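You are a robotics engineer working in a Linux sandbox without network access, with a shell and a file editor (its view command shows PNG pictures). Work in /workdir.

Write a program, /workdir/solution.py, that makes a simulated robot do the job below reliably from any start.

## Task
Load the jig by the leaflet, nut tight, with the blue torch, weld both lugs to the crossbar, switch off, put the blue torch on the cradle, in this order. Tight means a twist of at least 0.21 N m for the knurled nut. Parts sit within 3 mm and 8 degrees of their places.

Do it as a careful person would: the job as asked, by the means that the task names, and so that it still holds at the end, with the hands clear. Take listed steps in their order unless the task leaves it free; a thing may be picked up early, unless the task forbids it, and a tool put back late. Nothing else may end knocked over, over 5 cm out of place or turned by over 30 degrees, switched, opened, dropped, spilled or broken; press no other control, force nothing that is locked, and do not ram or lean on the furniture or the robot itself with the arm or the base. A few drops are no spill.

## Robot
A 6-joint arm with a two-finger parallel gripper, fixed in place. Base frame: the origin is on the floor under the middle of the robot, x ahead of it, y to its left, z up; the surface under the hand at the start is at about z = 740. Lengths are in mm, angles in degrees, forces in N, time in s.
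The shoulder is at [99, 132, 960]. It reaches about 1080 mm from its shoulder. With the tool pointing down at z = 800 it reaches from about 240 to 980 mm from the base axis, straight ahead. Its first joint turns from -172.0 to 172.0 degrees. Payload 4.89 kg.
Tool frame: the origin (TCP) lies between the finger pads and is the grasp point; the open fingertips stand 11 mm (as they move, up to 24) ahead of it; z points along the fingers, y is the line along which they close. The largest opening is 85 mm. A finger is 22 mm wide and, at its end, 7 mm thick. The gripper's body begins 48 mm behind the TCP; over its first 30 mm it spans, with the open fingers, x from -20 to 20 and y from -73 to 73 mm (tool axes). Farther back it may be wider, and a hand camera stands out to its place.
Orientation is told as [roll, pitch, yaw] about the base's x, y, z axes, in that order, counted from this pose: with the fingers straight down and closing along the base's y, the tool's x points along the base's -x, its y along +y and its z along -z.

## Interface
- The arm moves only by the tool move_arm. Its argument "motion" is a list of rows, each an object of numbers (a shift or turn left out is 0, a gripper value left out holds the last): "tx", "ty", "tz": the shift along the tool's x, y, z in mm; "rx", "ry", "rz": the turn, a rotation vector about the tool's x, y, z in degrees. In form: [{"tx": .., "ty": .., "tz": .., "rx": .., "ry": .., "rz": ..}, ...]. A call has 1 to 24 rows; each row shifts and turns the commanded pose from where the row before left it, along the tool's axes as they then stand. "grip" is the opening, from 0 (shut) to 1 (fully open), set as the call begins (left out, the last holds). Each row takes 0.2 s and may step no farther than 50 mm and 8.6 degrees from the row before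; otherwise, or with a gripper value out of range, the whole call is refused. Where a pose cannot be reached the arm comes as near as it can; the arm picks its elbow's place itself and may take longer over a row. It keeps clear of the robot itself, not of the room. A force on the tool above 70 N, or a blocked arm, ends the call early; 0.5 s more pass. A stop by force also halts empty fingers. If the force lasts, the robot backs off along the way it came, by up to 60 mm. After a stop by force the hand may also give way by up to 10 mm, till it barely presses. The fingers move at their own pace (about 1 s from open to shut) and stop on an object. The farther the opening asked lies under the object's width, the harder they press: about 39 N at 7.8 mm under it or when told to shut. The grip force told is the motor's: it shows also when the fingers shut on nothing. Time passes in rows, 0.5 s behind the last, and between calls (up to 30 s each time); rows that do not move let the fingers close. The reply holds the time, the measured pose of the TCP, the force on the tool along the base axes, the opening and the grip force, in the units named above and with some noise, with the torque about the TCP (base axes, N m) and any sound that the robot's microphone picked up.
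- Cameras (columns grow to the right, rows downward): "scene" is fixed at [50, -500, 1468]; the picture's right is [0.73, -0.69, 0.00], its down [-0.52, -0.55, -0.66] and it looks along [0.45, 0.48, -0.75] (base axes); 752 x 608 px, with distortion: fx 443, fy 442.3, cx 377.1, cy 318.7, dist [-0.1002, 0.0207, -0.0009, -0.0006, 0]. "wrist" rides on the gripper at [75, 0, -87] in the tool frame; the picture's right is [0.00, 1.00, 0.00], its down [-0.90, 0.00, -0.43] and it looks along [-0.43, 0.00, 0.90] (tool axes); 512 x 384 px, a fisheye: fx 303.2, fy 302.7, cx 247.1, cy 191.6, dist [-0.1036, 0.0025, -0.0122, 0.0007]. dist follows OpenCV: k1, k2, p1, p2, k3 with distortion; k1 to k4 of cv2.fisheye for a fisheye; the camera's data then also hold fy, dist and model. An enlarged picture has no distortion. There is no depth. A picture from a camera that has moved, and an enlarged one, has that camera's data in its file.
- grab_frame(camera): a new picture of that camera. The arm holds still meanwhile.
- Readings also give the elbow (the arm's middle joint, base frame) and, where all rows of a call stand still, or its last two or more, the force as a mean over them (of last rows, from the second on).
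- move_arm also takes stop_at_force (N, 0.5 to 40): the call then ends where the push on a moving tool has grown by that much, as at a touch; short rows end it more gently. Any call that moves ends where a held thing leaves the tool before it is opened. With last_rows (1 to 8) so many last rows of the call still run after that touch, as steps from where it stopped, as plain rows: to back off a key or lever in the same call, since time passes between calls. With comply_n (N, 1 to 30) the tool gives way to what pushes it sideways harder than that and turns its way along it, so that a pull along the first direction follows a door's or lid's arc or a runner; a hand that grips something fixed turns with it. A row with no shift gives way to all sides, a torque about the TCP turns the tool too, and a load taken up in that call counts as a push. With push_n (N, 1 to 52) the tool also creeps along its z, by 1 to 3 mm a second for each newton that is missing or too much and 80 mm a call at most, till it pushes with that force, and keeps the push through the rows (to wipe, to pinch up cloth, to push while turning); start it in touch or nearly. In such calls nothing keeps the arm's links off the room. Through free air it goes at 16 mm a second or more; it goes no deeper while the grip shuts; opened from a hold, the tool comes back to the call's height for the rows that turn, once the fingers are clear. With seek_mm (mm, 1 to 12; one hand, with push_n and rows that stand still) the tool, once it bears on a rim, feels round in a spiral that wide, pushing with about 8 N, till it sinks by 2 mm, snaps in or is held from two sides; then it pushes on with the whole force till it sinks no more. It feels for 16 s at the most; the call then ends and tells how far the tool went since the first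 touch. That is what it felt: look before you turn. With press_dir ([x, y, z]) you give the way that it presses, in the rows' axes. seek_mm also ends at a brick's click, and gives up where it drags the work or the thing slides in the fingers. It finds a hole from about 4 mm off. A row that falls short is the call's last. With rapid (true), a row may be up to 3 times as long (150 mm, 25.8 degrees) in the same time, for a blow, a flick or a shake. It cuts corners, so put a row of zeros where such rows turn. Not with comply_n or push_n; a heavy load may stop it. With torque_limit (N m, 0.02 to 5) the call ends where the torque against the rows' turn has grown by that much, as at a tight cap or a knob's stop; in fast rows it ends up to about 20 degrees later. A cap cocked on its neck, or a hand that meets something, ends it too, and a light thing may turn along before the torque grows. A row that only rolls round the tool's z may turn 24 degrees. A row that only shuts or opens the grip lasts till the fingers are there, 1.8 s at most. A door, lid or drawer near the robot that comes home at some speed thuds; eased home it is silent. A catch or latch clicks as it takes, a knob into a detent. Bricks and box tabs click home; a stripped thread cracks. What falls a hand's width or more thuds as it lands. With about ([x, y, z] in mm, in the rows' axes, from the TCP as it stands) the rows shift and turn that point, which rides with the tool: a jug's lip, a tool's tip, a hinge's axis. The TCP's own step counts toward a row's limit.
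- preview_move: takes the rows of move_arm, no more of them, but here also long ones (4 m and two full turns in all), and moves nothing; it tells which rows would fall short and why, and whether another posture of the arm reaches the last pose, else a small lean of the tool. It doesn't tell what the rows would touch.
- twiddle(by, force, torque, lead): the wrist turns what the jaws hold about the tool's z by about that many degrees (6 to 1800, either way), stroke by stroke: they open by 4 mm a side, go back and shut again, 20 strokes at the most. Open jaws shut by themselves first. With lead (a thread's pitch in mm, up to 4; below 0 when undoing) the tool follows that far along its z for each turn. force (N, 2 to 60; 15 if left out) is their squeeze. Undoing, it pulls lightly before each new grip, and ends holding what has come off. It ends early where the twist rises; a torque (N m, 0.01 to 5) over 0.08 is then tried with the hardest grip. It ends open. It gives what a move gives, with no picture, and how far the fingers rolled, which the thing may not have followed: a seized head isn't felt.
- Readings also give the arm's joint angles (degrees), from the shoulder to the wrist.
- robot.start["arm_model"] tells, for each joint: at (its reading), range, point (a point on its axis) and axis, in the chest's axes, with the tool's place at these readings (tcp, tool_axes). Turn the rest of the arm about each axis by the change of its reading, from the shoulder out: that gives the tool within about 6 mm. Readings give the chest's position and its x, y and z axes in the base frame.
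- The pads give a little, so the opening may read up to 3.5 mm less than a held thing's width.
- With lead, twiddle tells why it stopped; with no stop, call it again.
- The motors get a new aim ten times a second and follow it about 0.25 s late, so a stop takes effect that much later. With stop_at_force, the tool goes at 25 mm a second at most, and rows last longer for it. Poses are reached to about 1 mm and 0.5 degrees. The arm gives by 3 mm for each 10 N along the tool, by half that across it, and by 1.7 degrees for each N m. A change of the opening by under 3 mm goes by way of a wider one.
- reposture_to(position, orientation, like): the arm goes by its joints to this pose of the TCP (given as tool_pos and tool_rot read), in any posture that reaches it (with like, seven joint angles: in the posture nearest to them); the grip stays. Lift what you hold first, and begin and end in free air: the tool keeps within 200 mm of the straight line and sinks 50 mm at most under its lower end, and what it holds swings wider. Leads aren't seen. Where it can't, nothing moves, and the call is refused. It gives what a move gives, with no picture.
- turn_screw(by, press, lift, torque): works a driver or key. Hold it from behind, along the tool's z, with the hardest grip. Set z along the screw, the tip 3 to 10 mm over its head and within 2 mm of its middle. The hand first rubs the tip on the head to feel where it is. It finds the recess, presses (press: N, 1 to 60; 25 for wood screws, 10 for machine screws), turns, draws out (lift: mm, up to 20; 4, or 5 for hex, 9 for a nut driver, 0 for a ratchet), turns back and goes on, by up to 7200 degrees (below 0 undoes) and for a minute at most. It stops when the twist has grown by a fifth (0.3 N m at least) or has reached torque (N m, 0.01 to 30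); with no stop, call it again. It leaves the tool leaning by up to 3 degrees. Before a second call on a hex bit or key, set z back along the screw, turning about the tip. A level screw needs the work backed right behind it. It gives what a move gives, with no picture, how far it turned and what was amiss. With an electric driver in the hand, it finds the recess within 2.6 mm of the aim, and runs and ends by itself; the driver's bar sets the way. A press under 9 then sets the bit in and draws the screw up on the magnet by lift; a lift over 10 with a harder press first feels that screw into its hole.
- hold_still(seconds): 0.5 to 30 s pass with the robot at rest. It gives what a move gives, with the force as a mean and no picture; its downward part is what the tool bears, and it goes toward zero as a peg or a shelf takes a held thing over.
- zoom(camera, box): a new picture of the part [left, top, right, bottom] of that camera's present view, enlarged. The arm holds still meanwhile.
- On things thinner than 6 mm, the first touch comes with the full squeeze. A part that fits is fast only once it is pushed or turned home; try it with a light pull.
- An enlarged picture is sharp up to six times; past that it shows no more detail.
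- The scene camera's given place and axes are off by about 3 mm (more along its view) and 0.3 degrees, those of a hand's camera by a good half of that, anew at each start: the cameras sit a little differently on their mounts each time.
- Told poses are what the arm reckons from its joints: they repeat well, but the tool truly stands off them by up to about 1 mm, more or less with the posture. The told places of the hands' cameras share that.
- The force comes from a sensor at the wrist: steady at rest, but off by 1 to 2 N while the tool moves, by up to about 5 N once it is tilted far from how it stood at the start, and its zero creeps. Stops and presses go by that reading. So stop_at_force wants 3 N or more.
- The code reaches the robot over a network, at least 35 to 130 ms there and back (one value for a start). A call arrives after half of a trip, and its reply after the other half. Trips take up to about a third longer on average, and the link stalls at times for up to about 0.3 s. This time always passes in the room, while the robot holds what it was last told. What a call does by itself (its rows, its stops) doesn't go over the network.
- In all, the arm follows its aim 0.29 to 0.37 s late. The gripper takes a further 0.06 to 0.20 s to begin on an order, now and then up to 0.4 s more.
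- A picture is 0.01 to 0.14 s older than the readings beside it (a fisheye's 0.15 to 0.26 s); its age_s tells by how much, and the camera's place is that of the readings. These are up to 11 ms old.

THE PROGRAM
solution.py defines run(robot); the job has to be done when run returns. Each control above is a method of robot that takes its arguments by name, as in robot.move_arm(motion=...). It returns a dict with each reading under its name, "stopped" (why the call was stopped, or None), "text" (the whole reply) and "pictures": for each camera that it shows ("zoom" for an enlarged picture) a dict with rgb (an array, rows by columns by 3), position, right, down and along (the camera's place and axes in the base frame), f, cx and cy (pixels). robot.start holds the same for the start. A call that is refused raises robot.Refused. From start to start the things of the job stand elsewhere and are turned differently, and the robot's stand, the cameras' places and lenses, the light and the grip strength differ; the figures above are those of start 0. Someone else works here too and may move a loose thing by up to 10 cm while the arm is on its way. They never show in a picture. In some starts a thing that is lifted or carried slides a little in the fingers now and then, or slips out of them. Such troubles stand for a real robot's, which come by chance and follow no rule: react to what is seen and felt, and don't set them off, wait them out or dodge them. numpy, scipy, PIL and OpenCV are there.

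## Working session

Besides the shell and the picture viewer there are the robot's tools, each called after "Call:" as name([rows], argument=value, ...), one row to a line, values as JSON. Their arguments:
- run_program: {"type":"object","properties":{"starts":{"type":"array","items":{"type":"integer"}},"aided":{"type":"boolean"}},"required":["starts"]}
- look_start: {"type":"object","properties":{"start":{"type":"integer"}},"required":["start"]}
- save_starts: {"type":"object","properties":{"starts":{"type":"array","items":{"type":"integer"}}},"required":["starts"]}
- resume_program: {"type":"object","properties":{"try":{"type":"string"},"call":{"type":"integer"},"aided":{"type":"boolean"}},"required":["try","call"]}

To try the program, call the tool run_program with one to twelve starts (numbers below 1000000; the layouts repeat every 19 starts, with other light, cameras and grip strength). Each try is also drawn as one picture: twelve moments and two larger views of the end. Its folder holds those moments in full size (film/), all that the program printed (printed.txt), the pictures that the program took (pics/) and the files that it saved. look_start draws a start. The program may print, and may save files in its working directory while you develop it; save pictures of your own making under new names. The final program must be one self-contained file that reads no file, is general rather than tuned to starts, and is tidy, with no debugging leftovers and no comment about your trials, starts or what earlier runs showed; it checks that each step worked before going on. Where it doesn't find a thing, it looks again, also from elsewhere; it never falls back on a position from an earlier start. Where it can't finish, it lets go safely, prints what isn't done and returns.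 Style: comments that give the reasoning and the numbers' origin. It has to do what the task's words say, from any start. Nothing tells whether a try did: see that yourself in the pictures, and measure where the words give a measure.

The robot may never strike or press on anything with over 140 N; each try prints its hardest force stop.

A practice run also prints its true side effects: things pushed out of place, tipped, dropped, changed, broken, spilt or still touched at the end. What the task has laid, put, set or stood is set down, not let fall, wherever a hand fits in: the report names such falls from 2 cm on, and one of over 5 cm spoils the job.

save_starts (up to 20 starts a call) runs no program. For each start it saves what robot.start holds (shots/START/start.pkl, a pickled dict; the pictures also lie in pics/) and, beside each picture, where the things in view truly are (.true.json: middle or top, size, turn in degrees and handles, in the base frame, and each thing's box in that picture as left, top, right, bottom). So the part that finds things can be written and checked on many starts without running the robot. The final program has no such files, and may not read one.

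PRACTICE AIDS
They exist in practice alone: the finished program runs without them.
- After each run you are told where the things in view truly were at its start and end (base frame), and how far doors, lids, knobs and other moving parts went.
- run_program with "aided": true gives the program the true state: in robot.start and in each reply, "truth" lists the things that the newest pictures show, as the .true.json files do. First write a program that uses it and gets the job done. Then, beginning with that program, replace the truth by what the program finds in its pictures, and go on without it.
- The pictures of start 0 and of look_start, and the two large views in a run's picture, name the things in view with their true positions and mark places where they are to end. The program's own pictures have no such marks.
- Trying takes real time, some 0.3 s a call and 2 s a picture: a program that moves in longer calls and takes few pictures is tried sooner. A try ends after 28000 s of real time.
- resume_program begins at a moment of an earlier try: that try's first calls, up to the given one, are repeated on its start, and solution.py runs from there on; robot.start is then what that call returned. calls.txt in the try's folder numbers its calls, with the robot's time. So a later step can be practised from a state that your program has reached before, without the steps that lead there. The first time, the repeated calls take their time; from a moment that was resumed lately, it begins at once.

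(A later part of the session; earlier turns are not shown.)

```bash
cd /workdir && cat dev/src/1_geometry.py dev/src/2_*.py
```

```text
"""Load the lug jig, tighten the nut, weld both lugs, switch the torch off and put it on its cradle.

Every thing has a small 3-D model. Its edges are fitted to pictures of the hand camera to tell where it is,
and its solids tell which grips and ways are clear. Lengths are in mm, angles in degrees, forces in N.
Sizes of things were measured in calibrated close-up pictures; those of the robot come from its description.
"""
import collections
import contextlib
import functools
import heapq
import itertools
import math

import cv2
import numpy as np
from scipy.spatial.transform import Rotation

X, Y, Z = np.eye(3)
TABLE = 740.0


class GiveUp(Exception):
    """The job can't be taken further."""


# ---------------------------------------------------------------- geometry

def vec(*numbers):
    return np.array(numbers, float)


def norm(v):
    return float(np.linalg.norm(v))


def unit(v):
    return v / (np.linalg.norm(v, axis=-1, keepdims=True) + 1e-12)


def turn(vector):
    """Rotation matrix of a rotation vector in degrees."""
    return cv2.Rodrigues(np.radians(np.asarray(vector, float)))[0]


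def turn_of(R):
    return np.degrees(Rotation.from_matrix(R).as_rotvec())


def angle(a, b):
    return math.degrees(math.atan2(norm(np.cross(a, b)), a @ b))


def swing(a, b):
    """The shortest rotation that takes direction a to direction b."""
    return turn(unit(np.cross(a, b)) * angle(a, b))


def heading(v):
    return math.degrees(math.atan2(v[1], v[0]))


def wrap(degrees):
    return (degrees + 180) % 360 - 180


def grid(xs, ys, zs):
    return np.array(list(itertools.product(xs, ys, zs)), float)


def tool_down(yaw, pitch=0.0):
    """Fingers down; the camera side faces yaw + 180. A positive pitch lifts the camera side."""
    return turn(Z * yaw) @ np.diag([-1.0, 1.0, -1.0]) @ turn(Y * pitch)


class Pose:
    def __init__(self, p=(0, 0, 0), R=np.eye(3)):
        self.p, self.R = np.array(p, float), R

    def __call__(self, points):
        return np.asarray(points, float) @ self.R.T + self.p

    def __matmul__(self, other):
        return Pose(self(other.p), self.R @ other.R)

    @property
    def inverse(self):
        return Pose(-self.R.T @ self.p, self.R.T)

    @property
    def axis(self):
        return self.R[:, 2]

    def shifted(self, by):
        return Pose(self.p + by, self.R)


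class Shape:
    """Solids and edges of one rigid thing, in its own frame."""

    def __init__(self, name="", spacing=2.0):
        self.name, self.spacing = name, spacing
        self.spots = []  # points on the surface with the colour that they show
        self.solids = np.zeros((0, 16))  # centre, axes, half sizes, corner radius
        self.rods = []  # cylinders whose outline counts as an edge
        self.points = np.zeros((0, 3))
        self.tangents = np.zeros((0, 3))

    def block(self, centre, half, radius=0.0, R=np.eye(3)):
        self.solids = np.vstack([self.solids, np.r_[centre, R.ravel(), half, radius]])
        return self

    def rod(self, a, b, radius, outline=False):
        a, b = vec(*a), vec(*b)
        if outline:
            self.rods.append((a, b, radius))
        return self.block((a + b) / 2, (radius, radius, norm(b - a) / 2), radius, swing(Z, b - a))

    def post(self, x, y, low, high, radius, outline=False):
        return self.rod((x, y, low), (x, y, high), radius, outline)

    def _edge(self, points, tangents):
        self.points = np.vstack([self.points, points])
        self.tangents = np.vstack([self.tangents, tangents])
        return self

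    def _stations(self, length, least):
        n = max(least, round(length / self.spacing))
        return (np.arange(n)[:, None] + 0.5) / n

    def line(self, *corners):
        for a, b in zip(np.array(corners, float), np.array(corners, float)[1:]):
            t = self._stations(norm(b - a), 2)
            self._edge(a + t * (b - a), unit(b - a) + 0 * t)
        return self

    def circle(self, centre, radius, first=0, sweep=360, R=np.eye(3)):
        a = np.radians(first + sweep * self._stations(math.radians(sweep) * radius, sweep // 20))
        x, y = R[:, 0], R[:, 1]
        return self._edge(centre + radius * (np.cos(a) * x + np.sin(a) * y), np.cos(a) * y - np.sin(a) * x)

    def frame(self, centre, hx, hy, corner=0.0):
        """The straight stretches of a level rectangle."""
        for side in (1, -1):
            self.line(centre + vec(corner - hx, side * hy, 0), centre + vec(hx - corner, side * hy, 0))
            self.line(centre + vec(side * hx, corner - hy, 0), centre + vec(side * hx, hy - corner, 0))
        return self

    def paint(self, colour, points):
        self.spots += [(colour, vec(*point)) for point in points]
        return self

    @property
    def radius(self):
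        return float(np.linalg.norm(self.points, axis=1).max())

    def bulk(self, spacing):
        """Points all through the solids."""
        points = []
        for row in self.solids:
            half, radius = row[12:15], row[15]
            q = grid(*(np.linspace(-h, h, math.ceil(2 * h / spacing) + 1) for h in half))
            core = np.clip(q[:, :2], radius - half[:2], half[:2] - radius)
            out = q[:, :2] - core
            q[:, :2] = core + unit(out) * np.minimum(np.linalg.norm(out, axis=1, keepdims=True), radius)
            points.append(q @ row[3:12].reshape(3, 3).T + row[:3])
        return np.vstack(points)

    def body(self):
        """Points all through the thing, but for a bore along its z."""
        points = self.bulk(10 if self.radius > 60 else 5)
        return points[np.hypot(points[:, 0], points[:, 1]) > 5.5]

    def edges(self, eye):
        """Points and directions of all edges, with the outlines that the rods show to an eye there."""
        points, tangents = [self.points], [self.tangents]
        for a, b, radius in self.rods:
            along = unit(b - a)
            out = eye - a - (eye - a) @ along * along
            if norm(out) > max(2 * radius, 0.12 * norm(eye - a)):
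                t, sine = self._stations(norm(b - a), 2), radius / norm(out)
                for side in (1, -1):
                    normal = sine * unit(out) + side * math.sqrt(1 - sine ** 2) * np.cross(along, unit(out))
                    points.append(a + t * (b - a) + radius * normal)
                    tangents.append(along + 0 * t)
        return np.vstack(points), np.vstack(tangents)


class Solids:
    """The solids of some (shape, pose) pairs in one frame."""

    def __init__(self, placed):
        rows = [np.zeros((0, 16))]
        for shape, pose in placed:
            s = shape.solids
            rows.append(np.c_[pose(s[:, :3]), (pose.R @ s[:, 3:12].reshape(-1, 3, 3)).reshape(-1, 9), s[:, 12:]])
        self.rows = np.vstack(rows)

    @staticmethod
    def _distances(rows, points):
        q = np.abs((points - rows[:, None, :3]) @ rows[:, 3:12].reshape(-1, 3, 3)) - rows[:, None, 12:15]
        radius = rows[:, 15:]
        x, y, z = q[..., 0] + radius, q[..., 1] + radius, q[..., 2]
        side = np.hypot(np.maximum(x, 0), np.maximum(y, 0)) + np.minimum(np.maximum(x, y), 0) - radius
        return np.hypot(np.maximum(side, 0), np.maximum(z, 0)) + np.minimum(np.maximum(side, z), 0)

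    def distance(self, points, within=20.0):
        """Signed distance of each point from the nearest solid, told up to `within`."""
        points = np.atleast_2d(points)
        middle = (points.min(0) + points.max(0)) / 2
        reach = np.linalg.norm(points - middle, axis=1).max() + within
        near = self.rows[self._distances(self.rows, middle[None])[:, 0] < reach]
        return self._distances(near, points).min(0, initial=within)

    def hide(self, points, eye):
        """Which points are out of the eye's sight. The 3 mm steps are finer than the thinnest peg."""
        steps = np.arange(1.5, min(150, np.linalg.norm(eye - points, axis=1).min() - 5), 3)
        rays = points[:, None] + unit(eye - points)[:, None] * steps[:, None]
        return (self.distance(rays.reshape(-1, 3), 0).reshape(len(points), -1) < -0.2).any(1)


# ---------------------------------------------------------------- the hand

def fingertip(opening):
    """How far the fingertips stand ahead of the TCP: the fingers swing on links 57.5 long."""
    return math.sqrt(57.5 ** 2 - (opening / 2 - 5.7) ** 2) - 33


def finger_shape(opening):
    half, tip, fingers = opening / 2, fingertip(opening), Shape()
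    for side in (1, -1):
        fingers.block((0, side * (half + 3.5), tip - 5), (11, 3.5, 5))
        fingers.block((0, side * (half + 6.5), tip - 27.5), (11, 6.5, 17.5))
    return fingers


def palm_shape(opening):
    half, tip, palm = opening / 2, fingertip(opening), Shape().block((0, 0, -63), (22, 40, 15))
    for side in (1, -1):
        palm.block((0, side * (half + 17), tip - 58.5), (14, 17, 16.5))
        palm.block((0, side * (half + 10), tip - 58.5), (19.5, 10, 14))
    return palm


@functools.lru_cache(None)
def hand_points(opening):
    return np.vstack([finger_shape(opening).bulk(5.6), palm_shape(opening).bulk(10)])


# Balls (x, y, z, radius) round the gripper's body, the wrist and the camera with its bracket.
HAND_BALLS = np.array([(0, 0, -112, 44), (0, 0, -145, 46), (0, 0, -190, 50), (75, 0, -92, 33), (50, 0, -115, 25)])


# ---------------------------------------------------------------- the things

def ring(radius, z, count=8):
    return [turn(Z * 360 * k / count) @ vec(radius, 0, z) for k in range(count)]


def jig_shape():
    """Origin on the plate between the yellow rings; x away from the label, y toward the stud."""
    jig = Shape("jig", 4).block((0, 5, -20), (125, 90, 20), 8).frame(vec(0, 5, 0), 125, 90, 12)
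    for side in (1, -1):
        jig.circle(vec(85 * side, 0, 0), 11.3).circle(vec(85 * side, 0, 0), 5.9)
        jig.post(45 * side, -43.3, 0, 30, 5).post(112 * side, 80, 0, 6, 7.5).post(112 * side, -71, 0, 6, 7.5)
        jig.block((15.2 * side, 74, 50), (2.3, 7, 4))
    earth = [(120, -40, 4), (134, -40, 2), (152, -47, -2), (190, -67, -7), (250, -108, -10), (298, -164, -11),
             (340, -250, -11)]  # the stiff earth lead, from its bolt toward the welder
    for a, b in zip(earth, earth[1:]):
        jig.rod(a, b, 5)
    return jig.post(0, 38, 0, 76, 4).block((0, 74, 23), (17.5, 7, 23)).post(113, -40, 0, 10, 9)


def board_shape(name, hx, hy, pegs):
    board = Shape(name, 8).block((0, 0, -20), (hx, hy, 20), 8).frame(vec(0, 0, 0), hx, hy, 10)
    for x, y, radius, height in pegs:
        board.post(x, y, 0, height, radius)
    return board.paint("blue", grid(np.linspace(8 - hx, hx - 8, 6), (8 - hy, hy - 8), [0]))


def pin_board_shape():
    pegs = [(-15, -80, 12, 16), (50, -80, 12, 16), (-15, 0, 5.5, 13), (50, 0, 5.5, 13), (-60, 80, 3.5, 11)]
    board = board_shape("pin board", 95, 120, pegs)
    for x in (-15, 50):
        board.circle(vec(x, -80, 16), 11.7)
    return board.block((10, 80, 3.5), (4, 18, 3.5)).block((60, 80, 3.5), (4, 18, 3.5))


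def lug_board_shape():
    board = board_shape("lug board", 142.5, 40, [(x, 0, 4.7, 13) for x in (-107.5, -47.5, 22.5, 102.5)])
    for x in (-107.5, -47.5):
        board.circle(vec(x, 0, 13), 4.3)
    return board.post(22.5, 0, 0, 7, 12).post(102.5, 0, 0, 7, 12)


def leaflet_shape():
    """A card 420 by 303 that leans back by 28 degrees on a strut; the origin is the middle of its lower edge."""
    card = Pose(R=turn(X * -28))
    leaflet = Shape("leaflet", 8).line(*grid((-210, 210), [0], [1]))
    for x in (-210, 210):
        leaflet.line(*card(grid([x], [0], (0, 80))))
    leaflet.block(card((0, 21, 152)), (210, 20, 152), R=card.R).block((0, 100, 0), (210, 95, 7))
    # It is too light for a touch to be felt, so its upper part is taken to be 15 larger all round.
    leaflet.block(card((0, 15, 202)), (225, 30, 116), R=card.R).block((0, 140, 90), (210, 50, 90))
    return leaflet.paint("shiny", card(grid(np.linspace(-200, 200, 6), [0], [8])))


WIRE_TIP = vec(157.5, 0, -78)
NOZZLE = turn(Y * 50) @ X
BUTTON = vec(48, 0, 26)


def torch_shape():
    """Origin in the middle of the handle; x toward the nozzle, z toward the button."""
    torch = Shape("torch", 3).block((0, 0, 0), (16, 15, 64), 8, turn(Y * 90)).rod((-65, 0, 0), (-105, 0, 0), 11)
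    for _, y, z in grid([0], (-6.8, 6.8), (-8, 8)):
        torch.rods.append((vec(-54, y, z), vec(54, y, z), 8))
    corners = BUTTON + np.array([(7.4, 5.7, -3), (-7.4, 5.7, -3), (-7.4, -5.7, -3), (7.4, -5.7, -3)])
    for a, b in zip(corners, np.roll(corners, 1, 0)):
        torch.rod(a, b, 3, True)
    torch.block(BUTTON - 3 * Z, (8, 6.3, 3))
    for x in (65.5, 72.7):  # the hexagon of the collar
        torch.line(*[turn(X * 60 * k) @ vec(x, 0, 11.2) + 0.5 * Z for k in range(7)])
    torch.rod((62, 0, 0), (72.7, 0, 0), 9.7).rod((74, 0, 0), (85, 0, 0), 6.3, True).rod((85, 0, 0), (94, 0, -2), 5.5)
    for back, front, radius in ((92, 62, 6.3), (62, 32, 9), (16, 8, 2.3)):
        torch.rod(WIRE_TIP - back * NOZZLE, WIRE_TIP - front * NOZZLE, radius, True)
    for back in (62, 32):
        torch.circle(WIRE_TIP - back * NOZZLE, 9, R=swing(Z, NOZZLE))
    torch.rod(WIRE_TIP - 32 * NOZZLE, WIRE_TIP - 16 * NOZZLE, 6)
    return torch.paint("blue", grid(range(-50, 30, 15), [0], [16])).paint("red", BUTTON + ring(5, 0, 4))


def lead_shape():
    """The torch's cable, and a margin round its neck: a light touch there would roll the torch in its cradle."""
    bend = WIRE_TIP - 92 * NOZZLE
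    return Shape("lead").rod((-105, 0, 0), (-240, 50, -85), 12).rod((70, 0, 0), bend, 11).rod(bend, WIRE_TIP, 12)


def cradle_shape():
    """In the frame of the torch that rests on it, with the welder behind."""
    cradle = Shape("cradle").block((0, 0, -93.5), (75, 36, 1.5))
    for x in (-50, 50):
        cradle.block((x, 0, -55), (6, 20, 39))
        for y in (-21.5, 21.5):
            cradle.block((x, y, -9), (5, 4.5, 8))
    return cradle.block((-45, -350, 70), (120, 160, 165))


class Part(Shape):
    """A part to be loaded. Its origin is its middle and z its bore.

    width: between the pads, which close along y. likes: the turns that leave it looking the same.
    tilts: those in which a survey looks for it; at the first of them it lies on its side.
    """

    def __init__(self, name, count, width, tilts=(), likes=(), spacing=2.0, is_round=False):
        super().__init__(name, spacing)
        self.count, self.width, self.round = count, width, is_round
        self.flank = self.bites = self.full = None
        self.rests = [turn(X * tilt) for tilt in (0, *tilts)]
        self.likes = [np.eye(3)] + [turn(r) for r in likes]

    def gripped(self, flank, full, xs, zs):
        """flank: points that the pads can press on; `full` of them make a sure grip. The fingertips go to (x, z)."""
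        self.flank, self.full, self.bites = flank, full, grid(xs, [0], zs)
        return self


def pin_shape():
    pin = Part("pin", 2, 12, tilts=[99.5], is_round=True)
    pin.post(0, 0, -34.5, -23, 6, True).post(0, 0, -23, -17, 15).post(0, 0, -17, 33.5, 6, True)
    pin.post(0, 0, -37.5, -34.5, 5.6).post(0, 0, 33.5, 37.5, 4)
    for z, radius in ((-37.5, 4.3), (-34.5, 6), (-22.5, 15), (-17, 14.5), (33.5, 6), (37.5, 4)):
        pin.circle(Z * z, radius)
    pin.gripped(grid([0], [0], range(-16, 34)), 28, [0], (5, -3, -9, 13))
    return pin.paint("grey", ring(10.5, -17) + [Z * 37.5]).paint("shiny", grid([0], [5.5], (-29, 0, 10, 20)))


def bush_shape():
    bush = Part("bush", 2, 19, tilts=[90], likes=[X * 180], is_round=True).post(0, 0, -24, 24, 9.5, True)
    for end in (25, -25):
        bush.circle(Z * end, 8.4).circle(Z * end, 6.3).circle(Z * end * 0.952, 9.5)
    bush.gripped(grid([0], [0], range(-24, 24)), 25, [0], (-2, -9, 6, 13))
    return bush.paint("grey", ring(7.5, 25)).paint("shiny", grid([0], [9], (-15, 0, 15)))


def spacer_shape():
    spacer = Part("spacer", 2, 28, tilts=[90, 55, 30], likes=[X * 180], is_round=True)
    spacer.post(0, 0, -10, 10, 14, True)
    for end in (10, -10):
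        spacer.circle(Z * end, 13.7).circle(Z * end, 5.6).paint("copper", ring(10, end))
    spacer.gripped(grid([0], [0], range(-10, 10)), 16, [0], (-6.5, -3, 0))
    return spacer.paint("copper", ring(14, 3))


def nut_shape():
    nut = Part("nut", 1, 30, tilts=[90, 50, 25, 180], is_round=True)
    nut.post(0, 0, -4, 7, 15, True).post(0, 0, -8, 8, 8.7)
    for z, radius in ((8, 13.8), (8, 4.3), (-4, 15), (-4.5, 13.7), (-8, 8.7), (-8, 4.5)):
        nut.circle(Z * z, radius)
    nut.gripped(grid([0], [0], range(-4, 7)), 11, [0], (-4.5, -2, 0))
    return nut.paint("brass", ring(9, 8) + ring(15, 2) + ring(7, -8))


def lug_shape():
    """Its flat side faces -x."""
    lug = Part("lug", 2, 44, likes=[X * 180], spacing=3).post(0, 0, -4, 4, 22).block((-11.5, 0, 0), (11.5, 22, 4))
    for z in (4, -4):
        lug.line((0, 22, z), (-23, 22, z), (-23, -22, z), (0, -22, z)).circle(Z * z, 22.3, -90, 180).circle(Z * z, 5.5)
    lug.gripped(grid(range(-19, 0, 3), [0], np.arange(-3.5, 4)), 56, [-9], (-6, -2))
    return lug.paint("grey", ring(15, 4))


def strap_shape():
    strap = Part("strap", 1, 24, tilts=[90], likes=[X * 180, Y * 180, Z * 180], spacing=3)
    strap.block((0, 0, 0), (42, 12, 5), 2)
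    for z in (5, -5):
        strap.frame(Z * z, 41.7, 11.7, 3).circle(Z * z, 4.5).paint("red", grid((-32, -16, 16, 32), (-6, 6), [z]))
    strap.gripped(grid(range(-40, 41, 4), [0], np.arange(-4.5, 5)), 50, (0, 8, -8), (-7, -3))
    return strap.paint("red", grid((-32, -16, 16, 32), (-12, 12), [0]))


def bar_shape():
    """A square tube. Its rounded long edges look fuzzy, so they count for less than its holes and ends."""
    bar = Part("crossbar", 1, 40, tilts=[90], likes=[X * 180, Y * 180, Z * 180], spacing=10)
    bar.block((0, 0, 0), (20, 20, 110), 4.5, turn(Y * 90))
    for _, y, z in grid([0], (-18.9, 18.9), (-18.9, 18.9)):
        bar.line((-110, y, z), (110, y, z))
    bar.spacing = 3
    for end, _, z in grid((-1, 1), [0], (-20, 20)):
        bar.line((110 * end, -16, z), (110 * end, 16, z)).line((110 * end, z, -16), (110 * end, z, 16))
        bar.circle(vec(85 * end, 0, z), 10)
    bar.gripped(grid(range(-60, 61, 4), [0], range(-19, 20, 2)), 55, (0, 14, -14, 21, -21, 28, -28, 42, -42), (-4, 4))
    faces = [point + along * X for point in (20 * Y, -20 * Y, 20 * Z, -20 * Z) for along in (-50, 0, 50)]
    return bar.paint("grey", faces).paint("shiny", faces)


JIG, PIN_BOARD, LUG_BOARD, LEAFLET = jig_shape(), pin_board_shape(), lug_board_shape(), leaflet_shape()
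TORCH, CRADLE, LEAD = torch_shape(), cradle_shape(), lead_shape()
PIN, BUSH, BAR, SPACER = pin_shape(), bush_shape(), bar_shape(), spacer_shape()
LUG, STRAP, NUT = lug_shape(), strap_shape(), nut_shape()

BAR_HOLES = Shape().circle(vec(85, 0, 20), 10).circle(vec(-85, 0, 20), 10)
PARTS = (BAR, STRAP, LUG, NUT, SPACER, PIN, BUSH)

# The leaflet's order. Each step: the part, its place in the jig, and how far it sinks once it is over its guide.
# The crossbar and the lugs have play on their guides; each is aimed 0.3 away from the other.
# The nut's place is where its thread meets the stud's.
Step = collections.namedtuple("Step", "part place depth")
STEPS = ([Step(PIN, Pose((u, 0, 23)), 14.5) for u in (-85, 85)]
         + [Step(BUSH, Pose((u, 0, 31)), 55) for u in (-85, 85)]
         + [Step(BAR, Pose((0, 0.3, 26)), 55)]
         + [Step(SPACER, Pose((u, -43.3, 10)), 30) for u in (-45, 45)]
         + [Step(LUG, Pose((u, -43.6, 24), turn(Z * -90)), 10) for u in (-45, 45)]
         + [Step(STRAP, Pose((0, 38, 51), turn(Z * 90)), 30)]
         + [Step(NUT, Pose((0, 38, 72)), 12)])
```

```bash
cd /workdir && cat dev/src/5_arm.py dev/src/6_plan.py
```

```text
# ---------------------------------------------------------------- the arm

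# From the arm's model: the first joint's place, the wrist's offset from it, and the lengths of the links.
BASE, SIDESTEP, UPPER_ARM, FOREARM, WRIST, HAND = vec(60, 0, 960), 134, 425, 392, 100, 242
MAST = vec(-90, -170, 0)  # where the scene pictures show a mast on the robot's stand
TOUCH = 6  # a push that the wrist's sensor tells safely from its own noise


class Upset(Exception):
    """Something didn't go as planned; the step has to begin again with a fresh look."""


class Lost(Upset):
    """A thing isn't where it was thought to be."""


def posture(tool):
    """First joint, last joint, points along wrist and forearm, and gap to the mast; None if out of easy reach."""
    wrist = tool.p - HAND * tool.axis - BASE
    if norm(wrist[:2]) < 230:
        return None
    first = heading(wrist) - math.degrees(math.asin(SIDESTEP / norm(wrist[:2])))
    out, side = turn(Z * first).T[:2]
    link = unit(np.cross(tool.axis, side))
    knee = wrist - WRIST * link - SIDESTEP * side
    bend = (knee @ knee - UPPER_ARM ** 2 - FOREARM ** 2) / (2 * UPPER_ARM * FOREARM)
    last = math.degrees(math.atan2(tool.R[:, 0] @ np.cross(link, tool.axis), -tool.R[:, 0] @ link))
    if not -0.93 < bend < 0.993 or abs(first) > 165 or abs(last) > 170 or abs(tool.axis @ side) > 0.9:
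        return None
    shoulder = math.atan2(knee @ out, knee[2]) - math.atan2(FOREARM * math.sqrt(1 - bend ** 2),
                                                            UPPER_ARM + FOREARM * bend)
    elbow = UPPER_ARM * (math.sin(shoulder) * out + math.cos(shoulder) * Z)
    # As preview_move tells, the arm keeps the forearm's axis 75 from the mast's, and those of its two joints 95.
    near, far = sorted(((elbow + BASE - MAST) @ out, (knee + BASE - MAST) @ out))
    across = (MAST - BASE) @ side
    gap = min(math.hypot(min(abs(near), abs(far)), max(0, -across, across - SIDESTEP)) - 95,
              math.hypot(max(0, near, -far), across) - 75)
    chain = [wrist, wrist - WRIST * link, knee, knee + 0.3 * (elbow - knee)]
    chain += [(a + b) / 2 for a, b in zip(chain, chain[1:])]
    return None if gap < -3 else (first, last, BASE + np.array(chain), gap)


def between(a, b, step):
    """The poses of the rows from a to b. The tool turns the way round that the last joint allows."""
    def lean_and_yaw(tool):
        lean = swing(-Z, tool.axis)
        yaw, joints = heading(-lean.T @ tool.R[:, 0]), posture(tool)
        middle = joints[0] - joints[1] if joints else heading(tool.p)
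        return np.r_[turn_of(lean), middle + wrap(yaw - middle)]

    first, last = lean_and_yaw(a), lean_and_yaw(b)
    if norm(turn_of(b.R @ a.R.T)) < 5 and norm(b.p - a.p) < 150:
        last[3] = first[3] + wrap(last[3] - first[3])
    rows = max(1, math.ceil(norm(b.p - a.p) / step), math.ceil((norm((last - first)[:3]) + abs(last - first)[3]) / 8))
    poses = []
    for t in np.arange(1, rows + 1) / rows:
        angles = first + t * (last - first)
        poses.append(Pose(a.p + t * (b.p - a.p), turn(angles[:3]) @ tool_down(angles[3])))
    return poses


def one_row(a, b):
    return norm(b.p - a.p) < 49.5 and norm(turn_of(b.R @ a.R.T)) < 8.5


class Arm:
    def __init__(self, robot):
        self.robot, self.reading = robot, robot.start
        self.lens = robot.start["pictures"]["wrist"]
        self.mount, self.gains = CAMERA, white_balance(self.lens["rgb"])

    @property
    def pose(self):
        rotation = Rotation.from_euler("xyz", self.reading["tool_rot"], degrees=True)
        return Pose(self.reading["tool_pos"], rotation.as_matrix() @ tool_down(0))

    @property
    def opening(self):
        return self.reading["opening"]

    def follow(self, poses, rest=0, **options):
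        """Go through the poses, a row each, then stand still for `rest` rows. Tells why it stopped, if it did."""
        poses = list(poses) + list(poses[-1:]) * rest
        while poses:
            # A call begins where the arm truly is, which may be a little short of the last row.
            if not one_row(self.pose, poses[0]):
                poses[:1] = between(self.pose, poses[0], 40)
            rows = []
            for a, b in zip([self.pose] + poses, poses[:24]):
                step = a.inverse @ b
                rows.append(dict(zip(("tx", "ty", "tz", "rx", "ry", "rz"), np.r_[step.p, turn_of(step.R)].tolist())))
            self.reading = self.robot.move_arm(motion=rows, **options)
            if self.reading["stopped"]:
                return self.reading["stopped"]
            del poses[:24]
        return None

    def move(self, target, step=40, **options):
        return self.follow(between(self.pose, target, step), **options)

    def feel(self, target, force=TOUCH, step=5):
        """Go slowly, and stop at a touch."""
        return self.move(target, step, stop_at_force=force)

    def grip(self, opening):
        self.reading = self.robot.move_arm(motion=[{"tx": 0}], grip=opening / 85)

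    def picture(self, point, half):
        """An enlarged picture that reaches about `half` mm round a point."""
        q = (self.pose @ self.mount).inverse(point)
        size = vec(*self.lens["rgb"].shape[1::-1])
        reach = np.clip(self.lens["f"] * math.atan(half / norm(q)), 30, size.min() / 2 - 1)
        centre = np.clip(pixels(self.lens, q[None])[0], reach, size - reach)
        box = [int(round(edge)) for edge in (*(centre - reach), *(centre + reach))]
        data = self.robot.zoom(camera="wrist", box=box)["pictures"]["zoom"]
        return Picture(data, self.pose.p, self.opening, self.mount, self.gains)


# ---------------------------------------------------------------- planning

CRUISE = TABLE + 105  # nothing that moves across the table hangs lower: a pin on the jig stands 91 high
SIGHT = turn(Y * -11) @ Z  # a line of sight in the tool's frame, midway between the fingers and the picture's top


def lowest(tool, points):
    balls = tool(HAND_BALLS[:, :3])[:, 2] - HAND_BALLS[:, 3]
    return min(tool(points)[:, 2].min(), balls.min())


def clearance(tool, points, room):
    """How far the arm and these points of the tool's frame keep from everything; -inf if out of reach."""
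    joints = posture(tool)
    if joints is None:
        return -math.inf
    centres = np.vstack([tool(HAND_BALLS[:, :3]), joints[2]])
    radii = np.r_[HAND_BALLS[:, 3], [65] * len(joints[2])]
    gaps = np.minimum(room.distance(centres, 90), centres[:, 2] - TABLE) - radii
    gap = min(lowest(tool, points) - TABLE, gaps.min())
    return gap if gap < 0 else min(gap, room.distance(tool(points)).min())


def way_out(tool, points, room):
    """The least gap on the way from a pose up to cruising height, and its end.

    Straight up is best; beside tall things and at the end of the arm's reach a slanting way is taken.
    """
    rise, best = CRUISE - lowest(tool, points), (-math.inf, tool)
    if rise < 2:
        return 20, tool
    for slant in [Z] + ring(0.5, 1) + ring(1.2, 1):
        top = tool.shifted(rise * slant)
        gap = posture(top) and min(clearance(pose, points, room) for pose in between(tool, top, 12)[::-1])
        if gap and gap > best[0] + 2:
            best = (gap, top)
        if best[0] > 4:
            break
    return best


def route(start, target, points, room):
    """Rows from start across to the target: as low as is clear, and drawn in where the reach ends."""
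    def above(tool, z, pull):
        return Pose(np.r_[tool.p[:2] - pull * unit(tool.p[:2]), max(z, tool.p[2])], tool.R)

    turning = between(start, Pose(start.p, target.R), 40)
    safe = CRUISE + max(tool.p[2] - lowest(tool, points) for tool in [start] + turning)
    best = (-math.inf, None)
    for rise, pull in itertools.product((0, 40, 90, 160, 260), (0, 60, 160)):
        z = max(safe, min(start.p[2], target.p[2])) + rise
        stops = [start, above(start, z, pull), above(target, z, pull), target]
        legs = [between(a, b, 40) if norm(a.p - b.p) + norm(turn_of(a.R @ b.R.T)) > 1 else []
                for a, b in zip(stops, stops[1:])]
        # The ends were checked when they were chosen; the way across has to keep well clear.
        gap = min([clearance(tool, points, room) + 8 for tool in legs[0] + legs[2] + legs[1][-1:]]
                  + [clearance(tool, points, room) for tool in legs[1][:-1]] + [20])
        if gap > best[0]:
            best = (gap, (legs[0] + legs[1] + legs[2])[:-1] + [target])
        if gap >= 10:
            break
    if best[0] < 3:
        raise Upset("no clear way for the arm")
    return best[1]


def cheapest(options, extra):
    """The option with the least sum of its own cost and a dearer one, worked out only as far as needed."""
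    best = (math.inf, None)
    for cost, option in sorted(options, key=lambda o: o[0]):
        if cost >= best[0]:
            break
        total = cost + extra(option)
        if total < best[0]:
            best = (total, option)
    return best


def wrist_cost(tool, last=0.0):
    """For turning the last joint from `last` or near its ends, and for folding the arm tightly or near the mast."""
    joints = posture(tool)
    if joints is None or abs(joints[1]) > 155 or joints[3] < 3:
        return math.inf
    folded = max(0, 310 - norm((joints[2][0] - BASE)[:2]), 25 - joints[3])
    return abs(joints[1] - last) / 600 + (max(0, abs(joints[1]) - 110) / 60) ** 2 + (folded / 25) ** 2


def lean_cost(tool):
    lean = angle(tool.axis, -Z)
    return math.inf if lean > 62 else (lean / 40) ** 2 + (tool.R[2, 1] / 0.3) ** 2


def raised(tool, rise):
    """The tool's pose so much higher, the steepest way that lies in the plane of its pads."""
    closing = tool.R[:, 1]
    way = Z - closing[2] * closing
    return tool.shifted(rise * way / way[2])


def crowding(tool, openings, room, rise):
    """The cost of the hand standing there, going up by `rise` and on from there: infinite if it touches."""
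    wide = hand_points(max(openings))
    if any(clearance(tool, hand_points(opening), room) < 1.5 for opening in openings):
        return math.inf
    gap = min(clearance(raised(tool, up), wide, room) for up in np.linspace(7, rise, 4))
    if gap >= 2:
        gap = min(gap, way_out(raised(tool, rise), wide, room)[0])
    return math.inf if gap < 2 else (max(0, 8 - gap) / 4) ** 2


def headroom(part, grip, pose):
    """How far the hand has to rise from this grip to be clear of the part."""
    return pose(part.body)[:, 2].max() + 8 - (pose @ grip)(hand_points(part.width + 8))[:, 2].min()


def viewpoint(point, yaw, pitch, distance, side=0):
    """The tool's pose from which the camera sees a point from that far, and `side` degrees from straight ahead."""
    R = tool_down(yaw, pitch)
    return Pose(point - distance * R @ turn(X * side) @ SIGHT - R @ CAMERA.p, R)


def stereo_views(points, distance, room, last):
    """Two poses from which the camera sees these points from 32 degrees apart, with little in between."""
    def blocking(pair):
        if min(clearance(tool, hand_points(85), room) for tool in pair) < 12:
            return math.inf
        return 3 * sum(room.hide(points, (tool @ CAMERA).p).mean() for tool in pair)

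    centre, options = (points.min(0) + points.max(0)) / 2, []
    for yaw, pitch in itertools.product(range(0, 360, 30), (-5, 10, -20, -35)):
        pair = [viewpoint(centre, yaw, pitch, distance, side) for side in (16, -16)]
        options.append((sum(wrist_cost(tool, last) for tool in pair) + abs(pitch + 5) / 100, pair))
    pair = cheapest(options, blocking)[1]
    if pair is None:
        raise Upset("no place to look from")
    return pair


@functools.lru_cache(None)
def grips(part):
    """Ways to grip a part, as (cost, the tool in the part's frame); the pads close along the part's y."""
    found, tip, own = [], fingertip(part.width), Solids([(part, Pose())])
    yaws, pitches = ([0], np.arange(-120, 121, 7.5)) if part.round else ((0, 180), (0, 10, -10, 20, -20))
    for yaw, pitch, (rank, bite) in itertools.product(yaws, pitches, enumerate(part.bites)):
        for deeper in (0, -2, 2, 5) if abs(pitch) > 20 else [0]:
            R = tool_down(yaw, pitch)
            tool = Pose(bite - (tip - deeper) * R[:, 2], R)
            x, _, z = tool.inverse(part.flank).T
            share = min(1.0, ((abs(x) < 11) & (z < tip) & (z > tip - 37)).sum() / part.full)
            if share > 0.35 and own.distance(tool(hand_points(part.width + 4))).min() > 1.9:
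                found.append((3 * (1 - share) ** 2 + 0.04 * rank, tool))
    if part is BAR:  # a square tube that lies on its side can be gripped just the same
        found += [(cost, Pose(R=turn(X * roll)) @ tool) for cost, tool in found for roll in (90, -90)]
    return found


def spins(part):
    return [Pose(R=turn(Z * a)) for a in range(0, 360, 15)] if part.round else [Pose()]


def pick_options(part, pose, last):
    """Grips on a part where it is, as (cost, (the part's pose, the grip, the opening to come with))."""
    corners = grid((-11, 11), [0], [fingertip(part.width)])
    for start, (cost, grip) in itertools.product([pose @ spin for spin in spins(part)], grips(part)):
        tool = start @ grip
        cost += lean_cost(tool)
        if cost < math.inf and tool(corners)[:, 2].min() > TABLE + 1.4:
            cost += wrist_cost(tool, last)
            for play, tight in ((16, 0), (8, 0.8)):
                yield cost + tight, (start, grip, part.width + play)


def plan_place(part, grip, goals, room):
    """The cost and the pose of the best way to have a part in this grip at one of the goals."""
    options = [(lean_cost(goal @ grip) + wrist_cost(goal @ grip), goal) for goal in goals
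               if goal.R[2] @ grip.axis < -0.45]
    openings = (part.width, part.width + 8)
    return cheapest(options, lambda goal: crowding(goal @ grip, openings, room, headroom(part, grip, goal)))


def resting(part, spot, R):
    """The pose of a part, turned by R, that rests on a spot."""
    return Pose(spot - Z * (part.body @ R[2]).min(), R)


def alike(part, pose):
    return [pose @ spin @ Pose(R=like) for spin in spins(part) for like in part.likes]


Plan = collections.namedtuple("Plan", "cost start grip opening goal")


def plan_carry(part, pose, goals, room, last):
    """A grip that is clear both where the part is and at one of the goals, or None. `last`: the last joint now."""
    placing = functools.lru_cache(None)(lambda grip: plan_place(part, grip, goals, room))

    def rest_of_cost(option):
        start, grip, opening = option
        cost = crowding(start @ grip, (part.width, opening), room, headroom(part, grip, start))
        return cost if cost == math.inf else cost + placing(grip)[0]

    cost, option = cheapest(pick_options(part, pose, last), rest_of_cost)
    return option and Plan(cost, *option, placing(option[1])[1])


def clear_sweep(options, room):
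    """The cheapest of some (cost, (tool, shift)) in which the shut fingers are clear at both ends; or None."""
    return cheapest(options, lambda o: sum(crowding(tool, [0], room, 20) for tool in (o[0], o[0].shifted(o[1]))))[1]


def plan_topple(part, pose, room):
    """Where the shut fingers can stand beside a flat part that is on edge, and the shift that pushes its top over."""
    body, options = pose(part.body), []
    for side, yaw in itertools.product((1, -1), (90, -90)):
        way = side * unit(pose.axis * (1, 1, 0))
        tool = Pose(np.r_[(pose.p - 17 * way)[:2], body[:, 2].max() - 9 + fingertip(0)], tool_down(heading(way) + yaw))
        free = room.distance(body + 20 * way + 3 * Z).min()
        # The near face rises as the part tips; fingers that didn't rise with it would jam it.
        options.append((wrist_cost(tool) - free, (tool, 24 * way + 10 * Z)))
    return clear_sweep(options, room)


def plan_drag(part, pose, room, favoured):
    """Where the shut fingers can bear on a part's top, and a 30 mm shift that brings it to more room; or None.

    A shift along its bore is preferred, as that doesn't set a round part rolling.
    """
    body, own, tools = pose(part.body), Solids([(part, pose)]), []
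    for aim, yaw in itertools.product(pose(part.bites), range(0, 360, 30)):
        above = Pose(np.r_[aim[:2], body[:, 2].max() + fingertip(0)], tool_down(yaw))
        lower = (above.shifted(-down * Z) for down in range(0, 40, 2))
        tools += itertools.islice((tool for tool in lower if own.distance(tool(hand_points(0))).min() < 2), 1)
    options = []
    for shift in ring(30, 0, 12):
        # Lifted by 3 it shows what would block the part; lifted by 10, what would block the fingers beside it.
        free = sum(min(lift, room.distance(body + share * shift + lift * Z).min())
                   for lift in (3, 10) for share in (0.3, 0.6, 1))
        cost = angle(shift, favoured) / 130 - free / 9 - 2 * abs(unit(shift) @ pose.axis)
        options += [(cost + wrist_cost(tool) + norm((tool.p - pose.p)[:2]) / 30, (tool, shift)) for tool in tools]
    return clear_sweep(options, room)
```

```bash
cd /workdir && sed -n 1,330p dev/src/7_job.py
```

```text
# ---------------------------------------------------------------- the job

FIRM = 15  # a push at which a move that should be free is broken off, if it may rub a little
SEATED = 2.5  # how near to its place a part has to come; the job allows 3


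class Workshop:
    """What the robot knows of the room, and how it moves and looks in it."""

    def __init__(self, robot):
        self.robot, self.arm = robot, Arm(robot)
        self.jig = None
        self.fixed = []  # (shape, pose) of the jig, the furniture and the parts loaded so far
        self.loose = []  # (part, pose) of those still lying about
        self.vacated = []  # where parts have been picked up
        self.mirages = []  # where a survey saw a part that a close look didn't bear out
        self.bumps = []  # (shape, pose) of where the fingertips met something unseen in this step
        self.held = None  # (shape, the tool in its frame)
        self.drags = 0
        self.overviews = {}  # the first survey from each set of places
        self.stale = True  # whether the loose parts have to be looked for before the next step

    def others(self, *without):
        return [thing for thing in self.fixed + self.loose + self.bumps if thing not in without]

    def last_joint(self):
        return self.arm.reading["joint angles"][-1]

    def hand(self, *openings):
        """Points of the hand at these openings, or as it is, and of what it holds, in the tool's frame."""
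        points = [hand_points(width) for width in {min(85, round(w)) for w in openings or [self.arm.opening]}]
        if self.held:
            shape, grip = self.held
            points.append(grip.inverse(shape.body))
        return np.vstack(points)

    def check(self, stop=None):
        """After a move: is the load still in the fingers, and did the move get to its end?"""
        if self.held and (self.arm.opening < 5 or "left the tool" in (self.arm.reading["stopped"] or "")):
            name, self.held = self.held[0].name, None
            self.arm.grip(self.arm.opening + 8)  # the fingers may have shut on its guide instead
            raise Lost(f"the {name} slipped out of the fingers")
        if stop:
            raise Upset(stop)

    def rise(self):
        """Up to cruising height."""
        top = way_out(self.arm.pose, self.hand(), Solids(self.others()))[1]
        if norm(top.p - self.arm.pose.p) > 2:
            self.check(self.arm.feel(top, FIRM, 10))

    def travel(self, target, opening=None, down=True, rest=0):
        """Up, across and, slowly and ready to stop at a touch, down to the target."""
        self.rise()
        openings, grip = [self.arm.opening], {}
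        if opening is not None:
            openings, grip = openings + [opening], {"grip": opening / 85}
        room = Solids(self.others())
        top = way_out(target, self.hand(openings[-1]), room)[1]
        self.check(self.arm.follow(route(self.arm.pose, top, self.hand(*openings), room), rest, **grip))
        if down and top is not target:
            self.check(self.arm.follow(between(top, target, 10), rest, stop_at_force=TOUCH))

    def look(self, point, yaw, pitch, distance, half):
        """A picture of a point; where the view is out of reach, the camera looks out to it from nearer the robot."""
        room = Solids(self.others())
        for less in range(0, 45, 5):
            tool = viewpoint(point, yaw, pitch - less, distance)
            if clearance(tool, hand_points(85), room) > 12 and wrist_cost(tool) < math.inf:
                self.travel(tool, 85, rest=2)
                return self.arm.picture(point, half)
        return None

    def close_up(self, shape, pose, others):
        """Two near pictures of a thing, from different sides."""
        points = pose(shape.points)
        half = max(50, shape.radius + 15)
        views = stereo_views(points[::len(points) // 40 + 1], max(240, 2.2 * half), Solids(others), self.last_joint())
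        pictures = []
        for tool in sorted(views, key=lambda tool: norm(tool.p - self.arm.pose.p)):
            self.travel(tool, 85, rest=2)
            pictures.append(self.arm.picture((points.min(0) + points.max(0)) / 2, half))
        return pictures

    def seat(self, part, goal, *without):
        """Where a part truly sits on its guide, and how sure that is."""
        others, slack = self.others(*without), (1, 1, 3, 1, 1, 0.1 if part.round else 3)
        pictures = self.close_up(part, goal, others)
        tries = [fit(part, goal.shifted(Z * up), pictures, others, slack) for up in (0, -8, 6, 12, 20, 30)]
        return max(tries, key=lambda t: t[1] - 0.003 * norm(t[0].p - goal.p))

    def glimpses(self):
        """The pictures of the start, then more from a sweep round the robot."""
        for camera in ("wrist", "scene"):
            yield Picture(self.robot.start["pictures"][camera])
        begin = heading(self.arm.pose.p)
        for step in (0, 35, -35, 70, -70, 105, -105):
            azimuth = begin - math.copysign(1, begin) * step
            tool = Pose(turn(Z * azimuth) @ vec(560, 0, TABLE + 340), tool_down(azimuth))
            if posture(tool):
                self.travel(tool, rest=2)
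                yield Picture(self.robot.grab_frame(camera="wrist")["pictures"]["wrist"])

    def find_jig(self):
        """Find the jig, and learn from it how the hand camera truly sits."""
        for rough in filter(None, map(spot_jig, self.glimpses())):
            for skew in (0, 15):
                self.fixed, facing = [(JIG, rough)], heading(rough.R[:, 0]) + skew
                views = ((-90, 10), (0, 10), (90, 10), (0, -20))
                pictures = [self.look(rough.p, facing + yaw, pitch, 300, 140) for yaw, pitch in views]
                pictures = [picture for picture in pictures if picture]
                jig, mount, score = calibrate(JIG, rough, pictures, CAMERA)
                if score > 0.8 and len(pictures) >= 3:
                    self.jig, self.arm.mount, self.fixed = jig, mount, [(JIG, jig)]
                    return True
        raise GiveUp("the jig wasn't found")

    def seems(self, part, pose):
        """Whether a part only seems to be there: the jig's label and the cradle's foot have the look of brass."""
        yellow = Solids([(Shape().block((-112, 40, 0), (10, 28, 40)), self.jig),
                         (Shape().block((0, 0, -90), (75, 36, 40)), dict(self.fixed)[CRADLE])])
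        return ((part in (NUT, SPACER) and yellow.distance(pose.p)[0] < 0)
                or any(part is seen and norm(pose.p - place.p) < 10 for seen, place in self.mirages))

    def missing(self):
        return [part for part in PARTS if sum(shape is part for shape, _ in self.fixed + self.loose) < part.count]

    def adopt(self, sighted, least):
        """Note the best of some (score, part, pose) as loose parts, so far as they are missing and don't overlap."""
        for score, part, pose in sorted(sighted, key=lambda s: -s[0]):
            if (score > least and part in self.missing() and not self.seems(part, pose)
                    and not known_already(part, pose, self.loose)
                    and Solids(self.loose).distance(pose(part.body)).min() > -3
                    and all(norm(pose.p - place.p) > 8 for _, place in self.loose)):
                self.loose.append((part, squared(part, pose)))

    def survey(self, du, dv):
        """Look over the whole table; (du, dv) shifts the places looked from."""
        # The pictures are 340 wide on the table and overlap by a third.
        lanes = [self.jig((u + du, v * side + dv, -16))
                 for u, side in ((-35, 1), (195, -1)) for v in range(-460, 461, 230)]
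        if norm(lanes[-1] - self.arm.pose.p) < norm(lanes[0] - self.arm.pose.p):
            lanes.reverse()
        pictures = [self.look(point, heading(self.jig.R[:, 0]), 10, 430, 170) for point in lanes]
        return Overview([picture for picture in pictures if picture], self.jig((90, 0, 0)), (310, 700), self.jig.R)

    def track_down(self, part, goal, before, now):
        """Look closely for a lost part: on its guide, then at what has turned up between two like surveys."""
        if part in self.missing():
            with contextlib.suppress(Upset):
                # One that has dropped onto its guide is taken up like any other, and set down properly.
                pose, score = self.seat(part, goal)
                self.adopt([(score, part, pose)], 0.52)
        known = [thing for thing in self.fixed + self.loose + self.vacated if thing[0] in (LEAFLET, *PARTS)]
        for spot in itertools.islice(novelties(before, now, known), 5):
            if part in self.missing():
                with contextlib.suppress(Upset):
                    pictures = self.close_up(part, Pose(spot), self.others())
                    pose, score = pinpoint(part, Pose(spot), pictures, self.others())
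                    if score > 0.52:
                        self.mirages = [thing for thing in self.mirages if norm(thing[1].p - pose.p) > 10]
                        self.adopt([(score, part, pose)], 0)

    def find_parts(self, overview, needed, goal, before):
        """Look for the parts where they were, then at what has changed, then everywhere."""
        again = []
        for part, pose in self.loose + self.vacated:
            score, pose = confirm(part, pose, overview.pictures, self.fixed)
            again.append((score, part, pose))
        self.loose = []
        self.adopt(again, 0.45)
        if before:
            self.track_down(needed, goal, before, overview)
        for count in (8, 24):
            # The floors are the table and the boards or the jig.
            self.adopt(again + [found for part in self.missing() for found in candidates(
                part, [overview], self.others(), count if part.round else count // 2, part.rests, (0, 15))], 0.38)

    def take_stock(self, needed, goal):
        """Survey till all is found; after two surveys it is enough to have found the part needed next."""
        for attempt, shift in enumerate(((0, 0), (40, 115), (-50, -70), (70, 40), (-20, 160))):
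            overview, before = self.survey(*shift), self.overviews.get(shift)
            self.overviews.setdefault(shift, overview)
            if CRADLE not in dict(self.fixed):
                self.fixed = find_fixtures(overview, self.jig) or self.fixed
            if CRADLE in dict(self.fixed):
                self.find_parts(overview, needed, goal, before)
            overview.layers.clear()
            if not self.missing() or (attempt and needed in dict(self.loose)):
                self.stale = False
                return
            if attempt == 2:
                self.mirages = []
        raise GiveUp(f"no {needed.name} was found")

    def free_places(self, part, R, room):
        """Poses of a part, turned by R, on the table with room for the fingers; the nearest to the jig first."""
        spots = sorted(grid(range(-60, 181, 40), range(-480, 481, 30), [-16]), key=norm)
        poses = [resting(part, self.jig(spot), R) for spot in spots]
        return [pose for pose in poses if room.distance(pose(part.body), 40).min() > (20 if part is BAR else 35)]

    def release(self, opening, up):
        self.held = None
        self.arm.grip(opening)
        self.check(self.arm.feel(raised(self.arm.pose, up), FIRM))

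    def regard_held(self):
        """See how the thing truly sits in the fingers now."""
        shape, grip = self.held
        expected = self.arm.pose @ grip.inverse
        picture = self.arm.picture(expected(shape.points).mean(0), shape.radius + 20)
        pose, score = in_fingers(shape, expected, picture, self.others())
        if score < 0.35:
            raise Upset(f"the {shape.name} doesn't sit in the fingers as it should")
        self.held = shape, pose.inverse @ picture.tool


class Loader(Workshop):
    """Takes parts from where they lie to where they belong."""

    def examine(self, thing):
        """Take a close look at a loose part. Returns its new entry and the pictures."""
        part, guess = thing
        pictures = self.close_up(part, guess, self.others(thing))
        pose, score = pinpoint(part, guess, pictures, self.others(thing))
        self.loose.remove(thing)
        if score < 0.45:
            self.mirages.append(thing)
            raise Lost(f"the {part.name} isn't where it was seen")
        self.loose.append((part, pose))
        return self.loose[-1], pictures

    def plan(self, thing, goals, *without):
        return plan_carry(*thing, goals, Solids(self.others(thing, *without)), self.last_joint())

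    def plan_aside(self, thing, goal=None):
        """A plan to set a part down on a free spot of the table; with a goal, so that it can go there next."""
        part, pose = thing
        room = Solids(self.others(thing))
        rest = part.rests[0]
        if part.round and pose.axis[2] < 0.2:
            rest = part.rests[1]  # upside down, it takes two quarter turns, with a rest on its side in between
        elif part is BAR and pose.axis[2] < 0.7:
            rest = turn(X * 35)  # the hand can't roll it all the way, but set on its edge past 45 degrees it tips over
        yaws = [0] if part.round and rest[2, 2] > 0.9 else range(0, 360, 45)
        free = [self.free_places(part, turn(Z * yaw) @ rest, room)[:32:8] for yaw in yaws]
        for places in itertools.zip_longest(*free):
            plans = []
            for there in filter(None, places):
                plan = self.plan(thing, alike(part, there))
                onward = plan and goal and plan_carry(part, there, alike(part, goal), room, 0)
                if onward or (plan and not goal):
                    plans.append((plan.cost + (onward.cost if onward else 0), plan))
            if plans:
                return min(plans, key=lambda option: option[0])[1]
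        return None

    def pick(self, thing, pictures, plan):
        part, others = thing[0], self.others(thing)
        up = headroom(part, plan.grip, plan.start)
        self.travel(raised(plan.start @ plan.grip, up), plan.opening, rest=2)
        # A last look from just above: the part may have been moved while the arm was on its way.
        pictures = pictures + [self.arm.picture(plan.start.p, part.radius + 20)]
        slack = (2, 2, 0.5, 0.5, 0.5, 0.1 if part.round else 2)
        pose, score = fit(part, plan.start, pictures, others, slack, reaches=(1.5, 0.8))
        self.loose.remove(thing)
        if any(seen.score(pose) < min(0.4, 0.65 * score) for seen in sightings(part, pose, pictures[-1:], others)):
            raise Lost(f"the {part.name} has been moved")
        tool = pose @ plan.grip
        self.loose.append((part, squared(part, pose)))
        self.check(self.arm.move(raised(tool, up)))
        if norm(self.arm.pose.p - raised(tool, up).p) > 8:
            raise Upset(f"the arm falls short of the {part.name}")
        if self.arm.feel(tool, step=4) and norm(self.arm.pose.p - tool.p) > 2.5:
            # It isn't known which finger met it, so the next grip keeps off the places of both.
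            for side in (1, -1):
                spot = vec(0, side * (plan.opening / 2 + 3.5), fingertip(plan.opening) + 2)
                self.bumps.append((Shape().block(spot, (11, 3.5, 2)), self.arm.pose))
            self.arm.feel(raised(self.arm.pose, up), FIRM)
            raise Upset(f"the fingers met something on the way to the {part.name}")
        self.arm.grip(0)
        self.vacated.append(self.loose.pop())
        self.bumps = []
        if not -4 < self.arm.opening - part.width < 2:
            self.release(plan.opening, up)
            raise Lost(f"the fingers didn't close on the {part.name}")
        self.held = part, plan.grip @ Pose(tool.inverse(self.arm.pose.p) * (1, 0, 1))
        self.check(self.arm.feel(raised(tool, up), FIRM, 4))

    def put(self, goal, depth):
        """Lower the held part over its guide till it sits, and let go. Where it misses, try round about."""
        part = self.held[0]
        # A lug passes the crossbar's top edge 2.5 mm off, and comes in sideways just over its peg.
        aside = self.jig.R @ vec(0, -2.5, 0) if part is LUG else vec(0, 0, 0)
        # The first shifted try is away from the crossbar.
        misses = np.array(ring(0.9, 0, 4) + ring(1.7, 0, 6)) @ (self.jig.R @ turn(Z * -90)).T
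        for attempt, miss in enumerate([vec(0, 0, 0)] * 2 + list(misses)):
            if not miss.any():
                self.travel((goal @ self.held[1]).shifted(Z * (depth + 5) + aside), down=False, rest=2)
                self.regard_held()
            tool = (goal @ self.held[1]).shifted(miss)
            if clearance(tool, hand_points(part.width), Solids(self.others())) < 0:
                raise Upset(f"the {part.name} has shifted too far in the fingers")
            over = tool.shifted(Z * (depth + 3))
            if not (self.arm.feel(over.shifted(aside), step=8) or self.arm.move(over)):
                stop = self.arm.feel(tool.shifted(-3 * Z), 8, max(2, (depth + 7) / 23))
                if not stop and norm(self.arm.pose.p - tool.p) > 5:
                    self.check(f"the arm falls short of the {part.name}'s place")
            self.check()
            if SEATED < self.arm.pose.p[2] - tool.p[2] < depth - 6:
                self.ease_home(tool)
            here = self.arm.pose.p
            # A part that stops again, well onto its guide, may only hang lower in the fingers than it seemed to.
            if here[2] - tool.p[2] < (min(7, depth - 7) if attempt else SEATED):
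                return self.release(part.width + 8, headroom(part, self.held[1], goal))
            self.check(self.arm.feel(Pose(np.r_[here[:2], max(over.p[2], here[2] + 3)], tool.R), FIRM))
        raise Upset(f"the {part.name} won't go to its place")

    def ease_home(self, tool):
        """Work a part that binds on its guide farther down, giving way sideways."""
        for _ in range(3):
            here = self.arm.pose
            self.arm.move(here.shifted(Z * (tool.p[2] - 2 - here.p[2])), 1.5, stop_at_force=16, comply_n=2.5)
            self.check()
            if self.arm.pose.p[2] - tool.p[2] < SEATED or here.p[2] - self.arm.pose.p[2] < 1:
                return

    def lay(self, pose):
```

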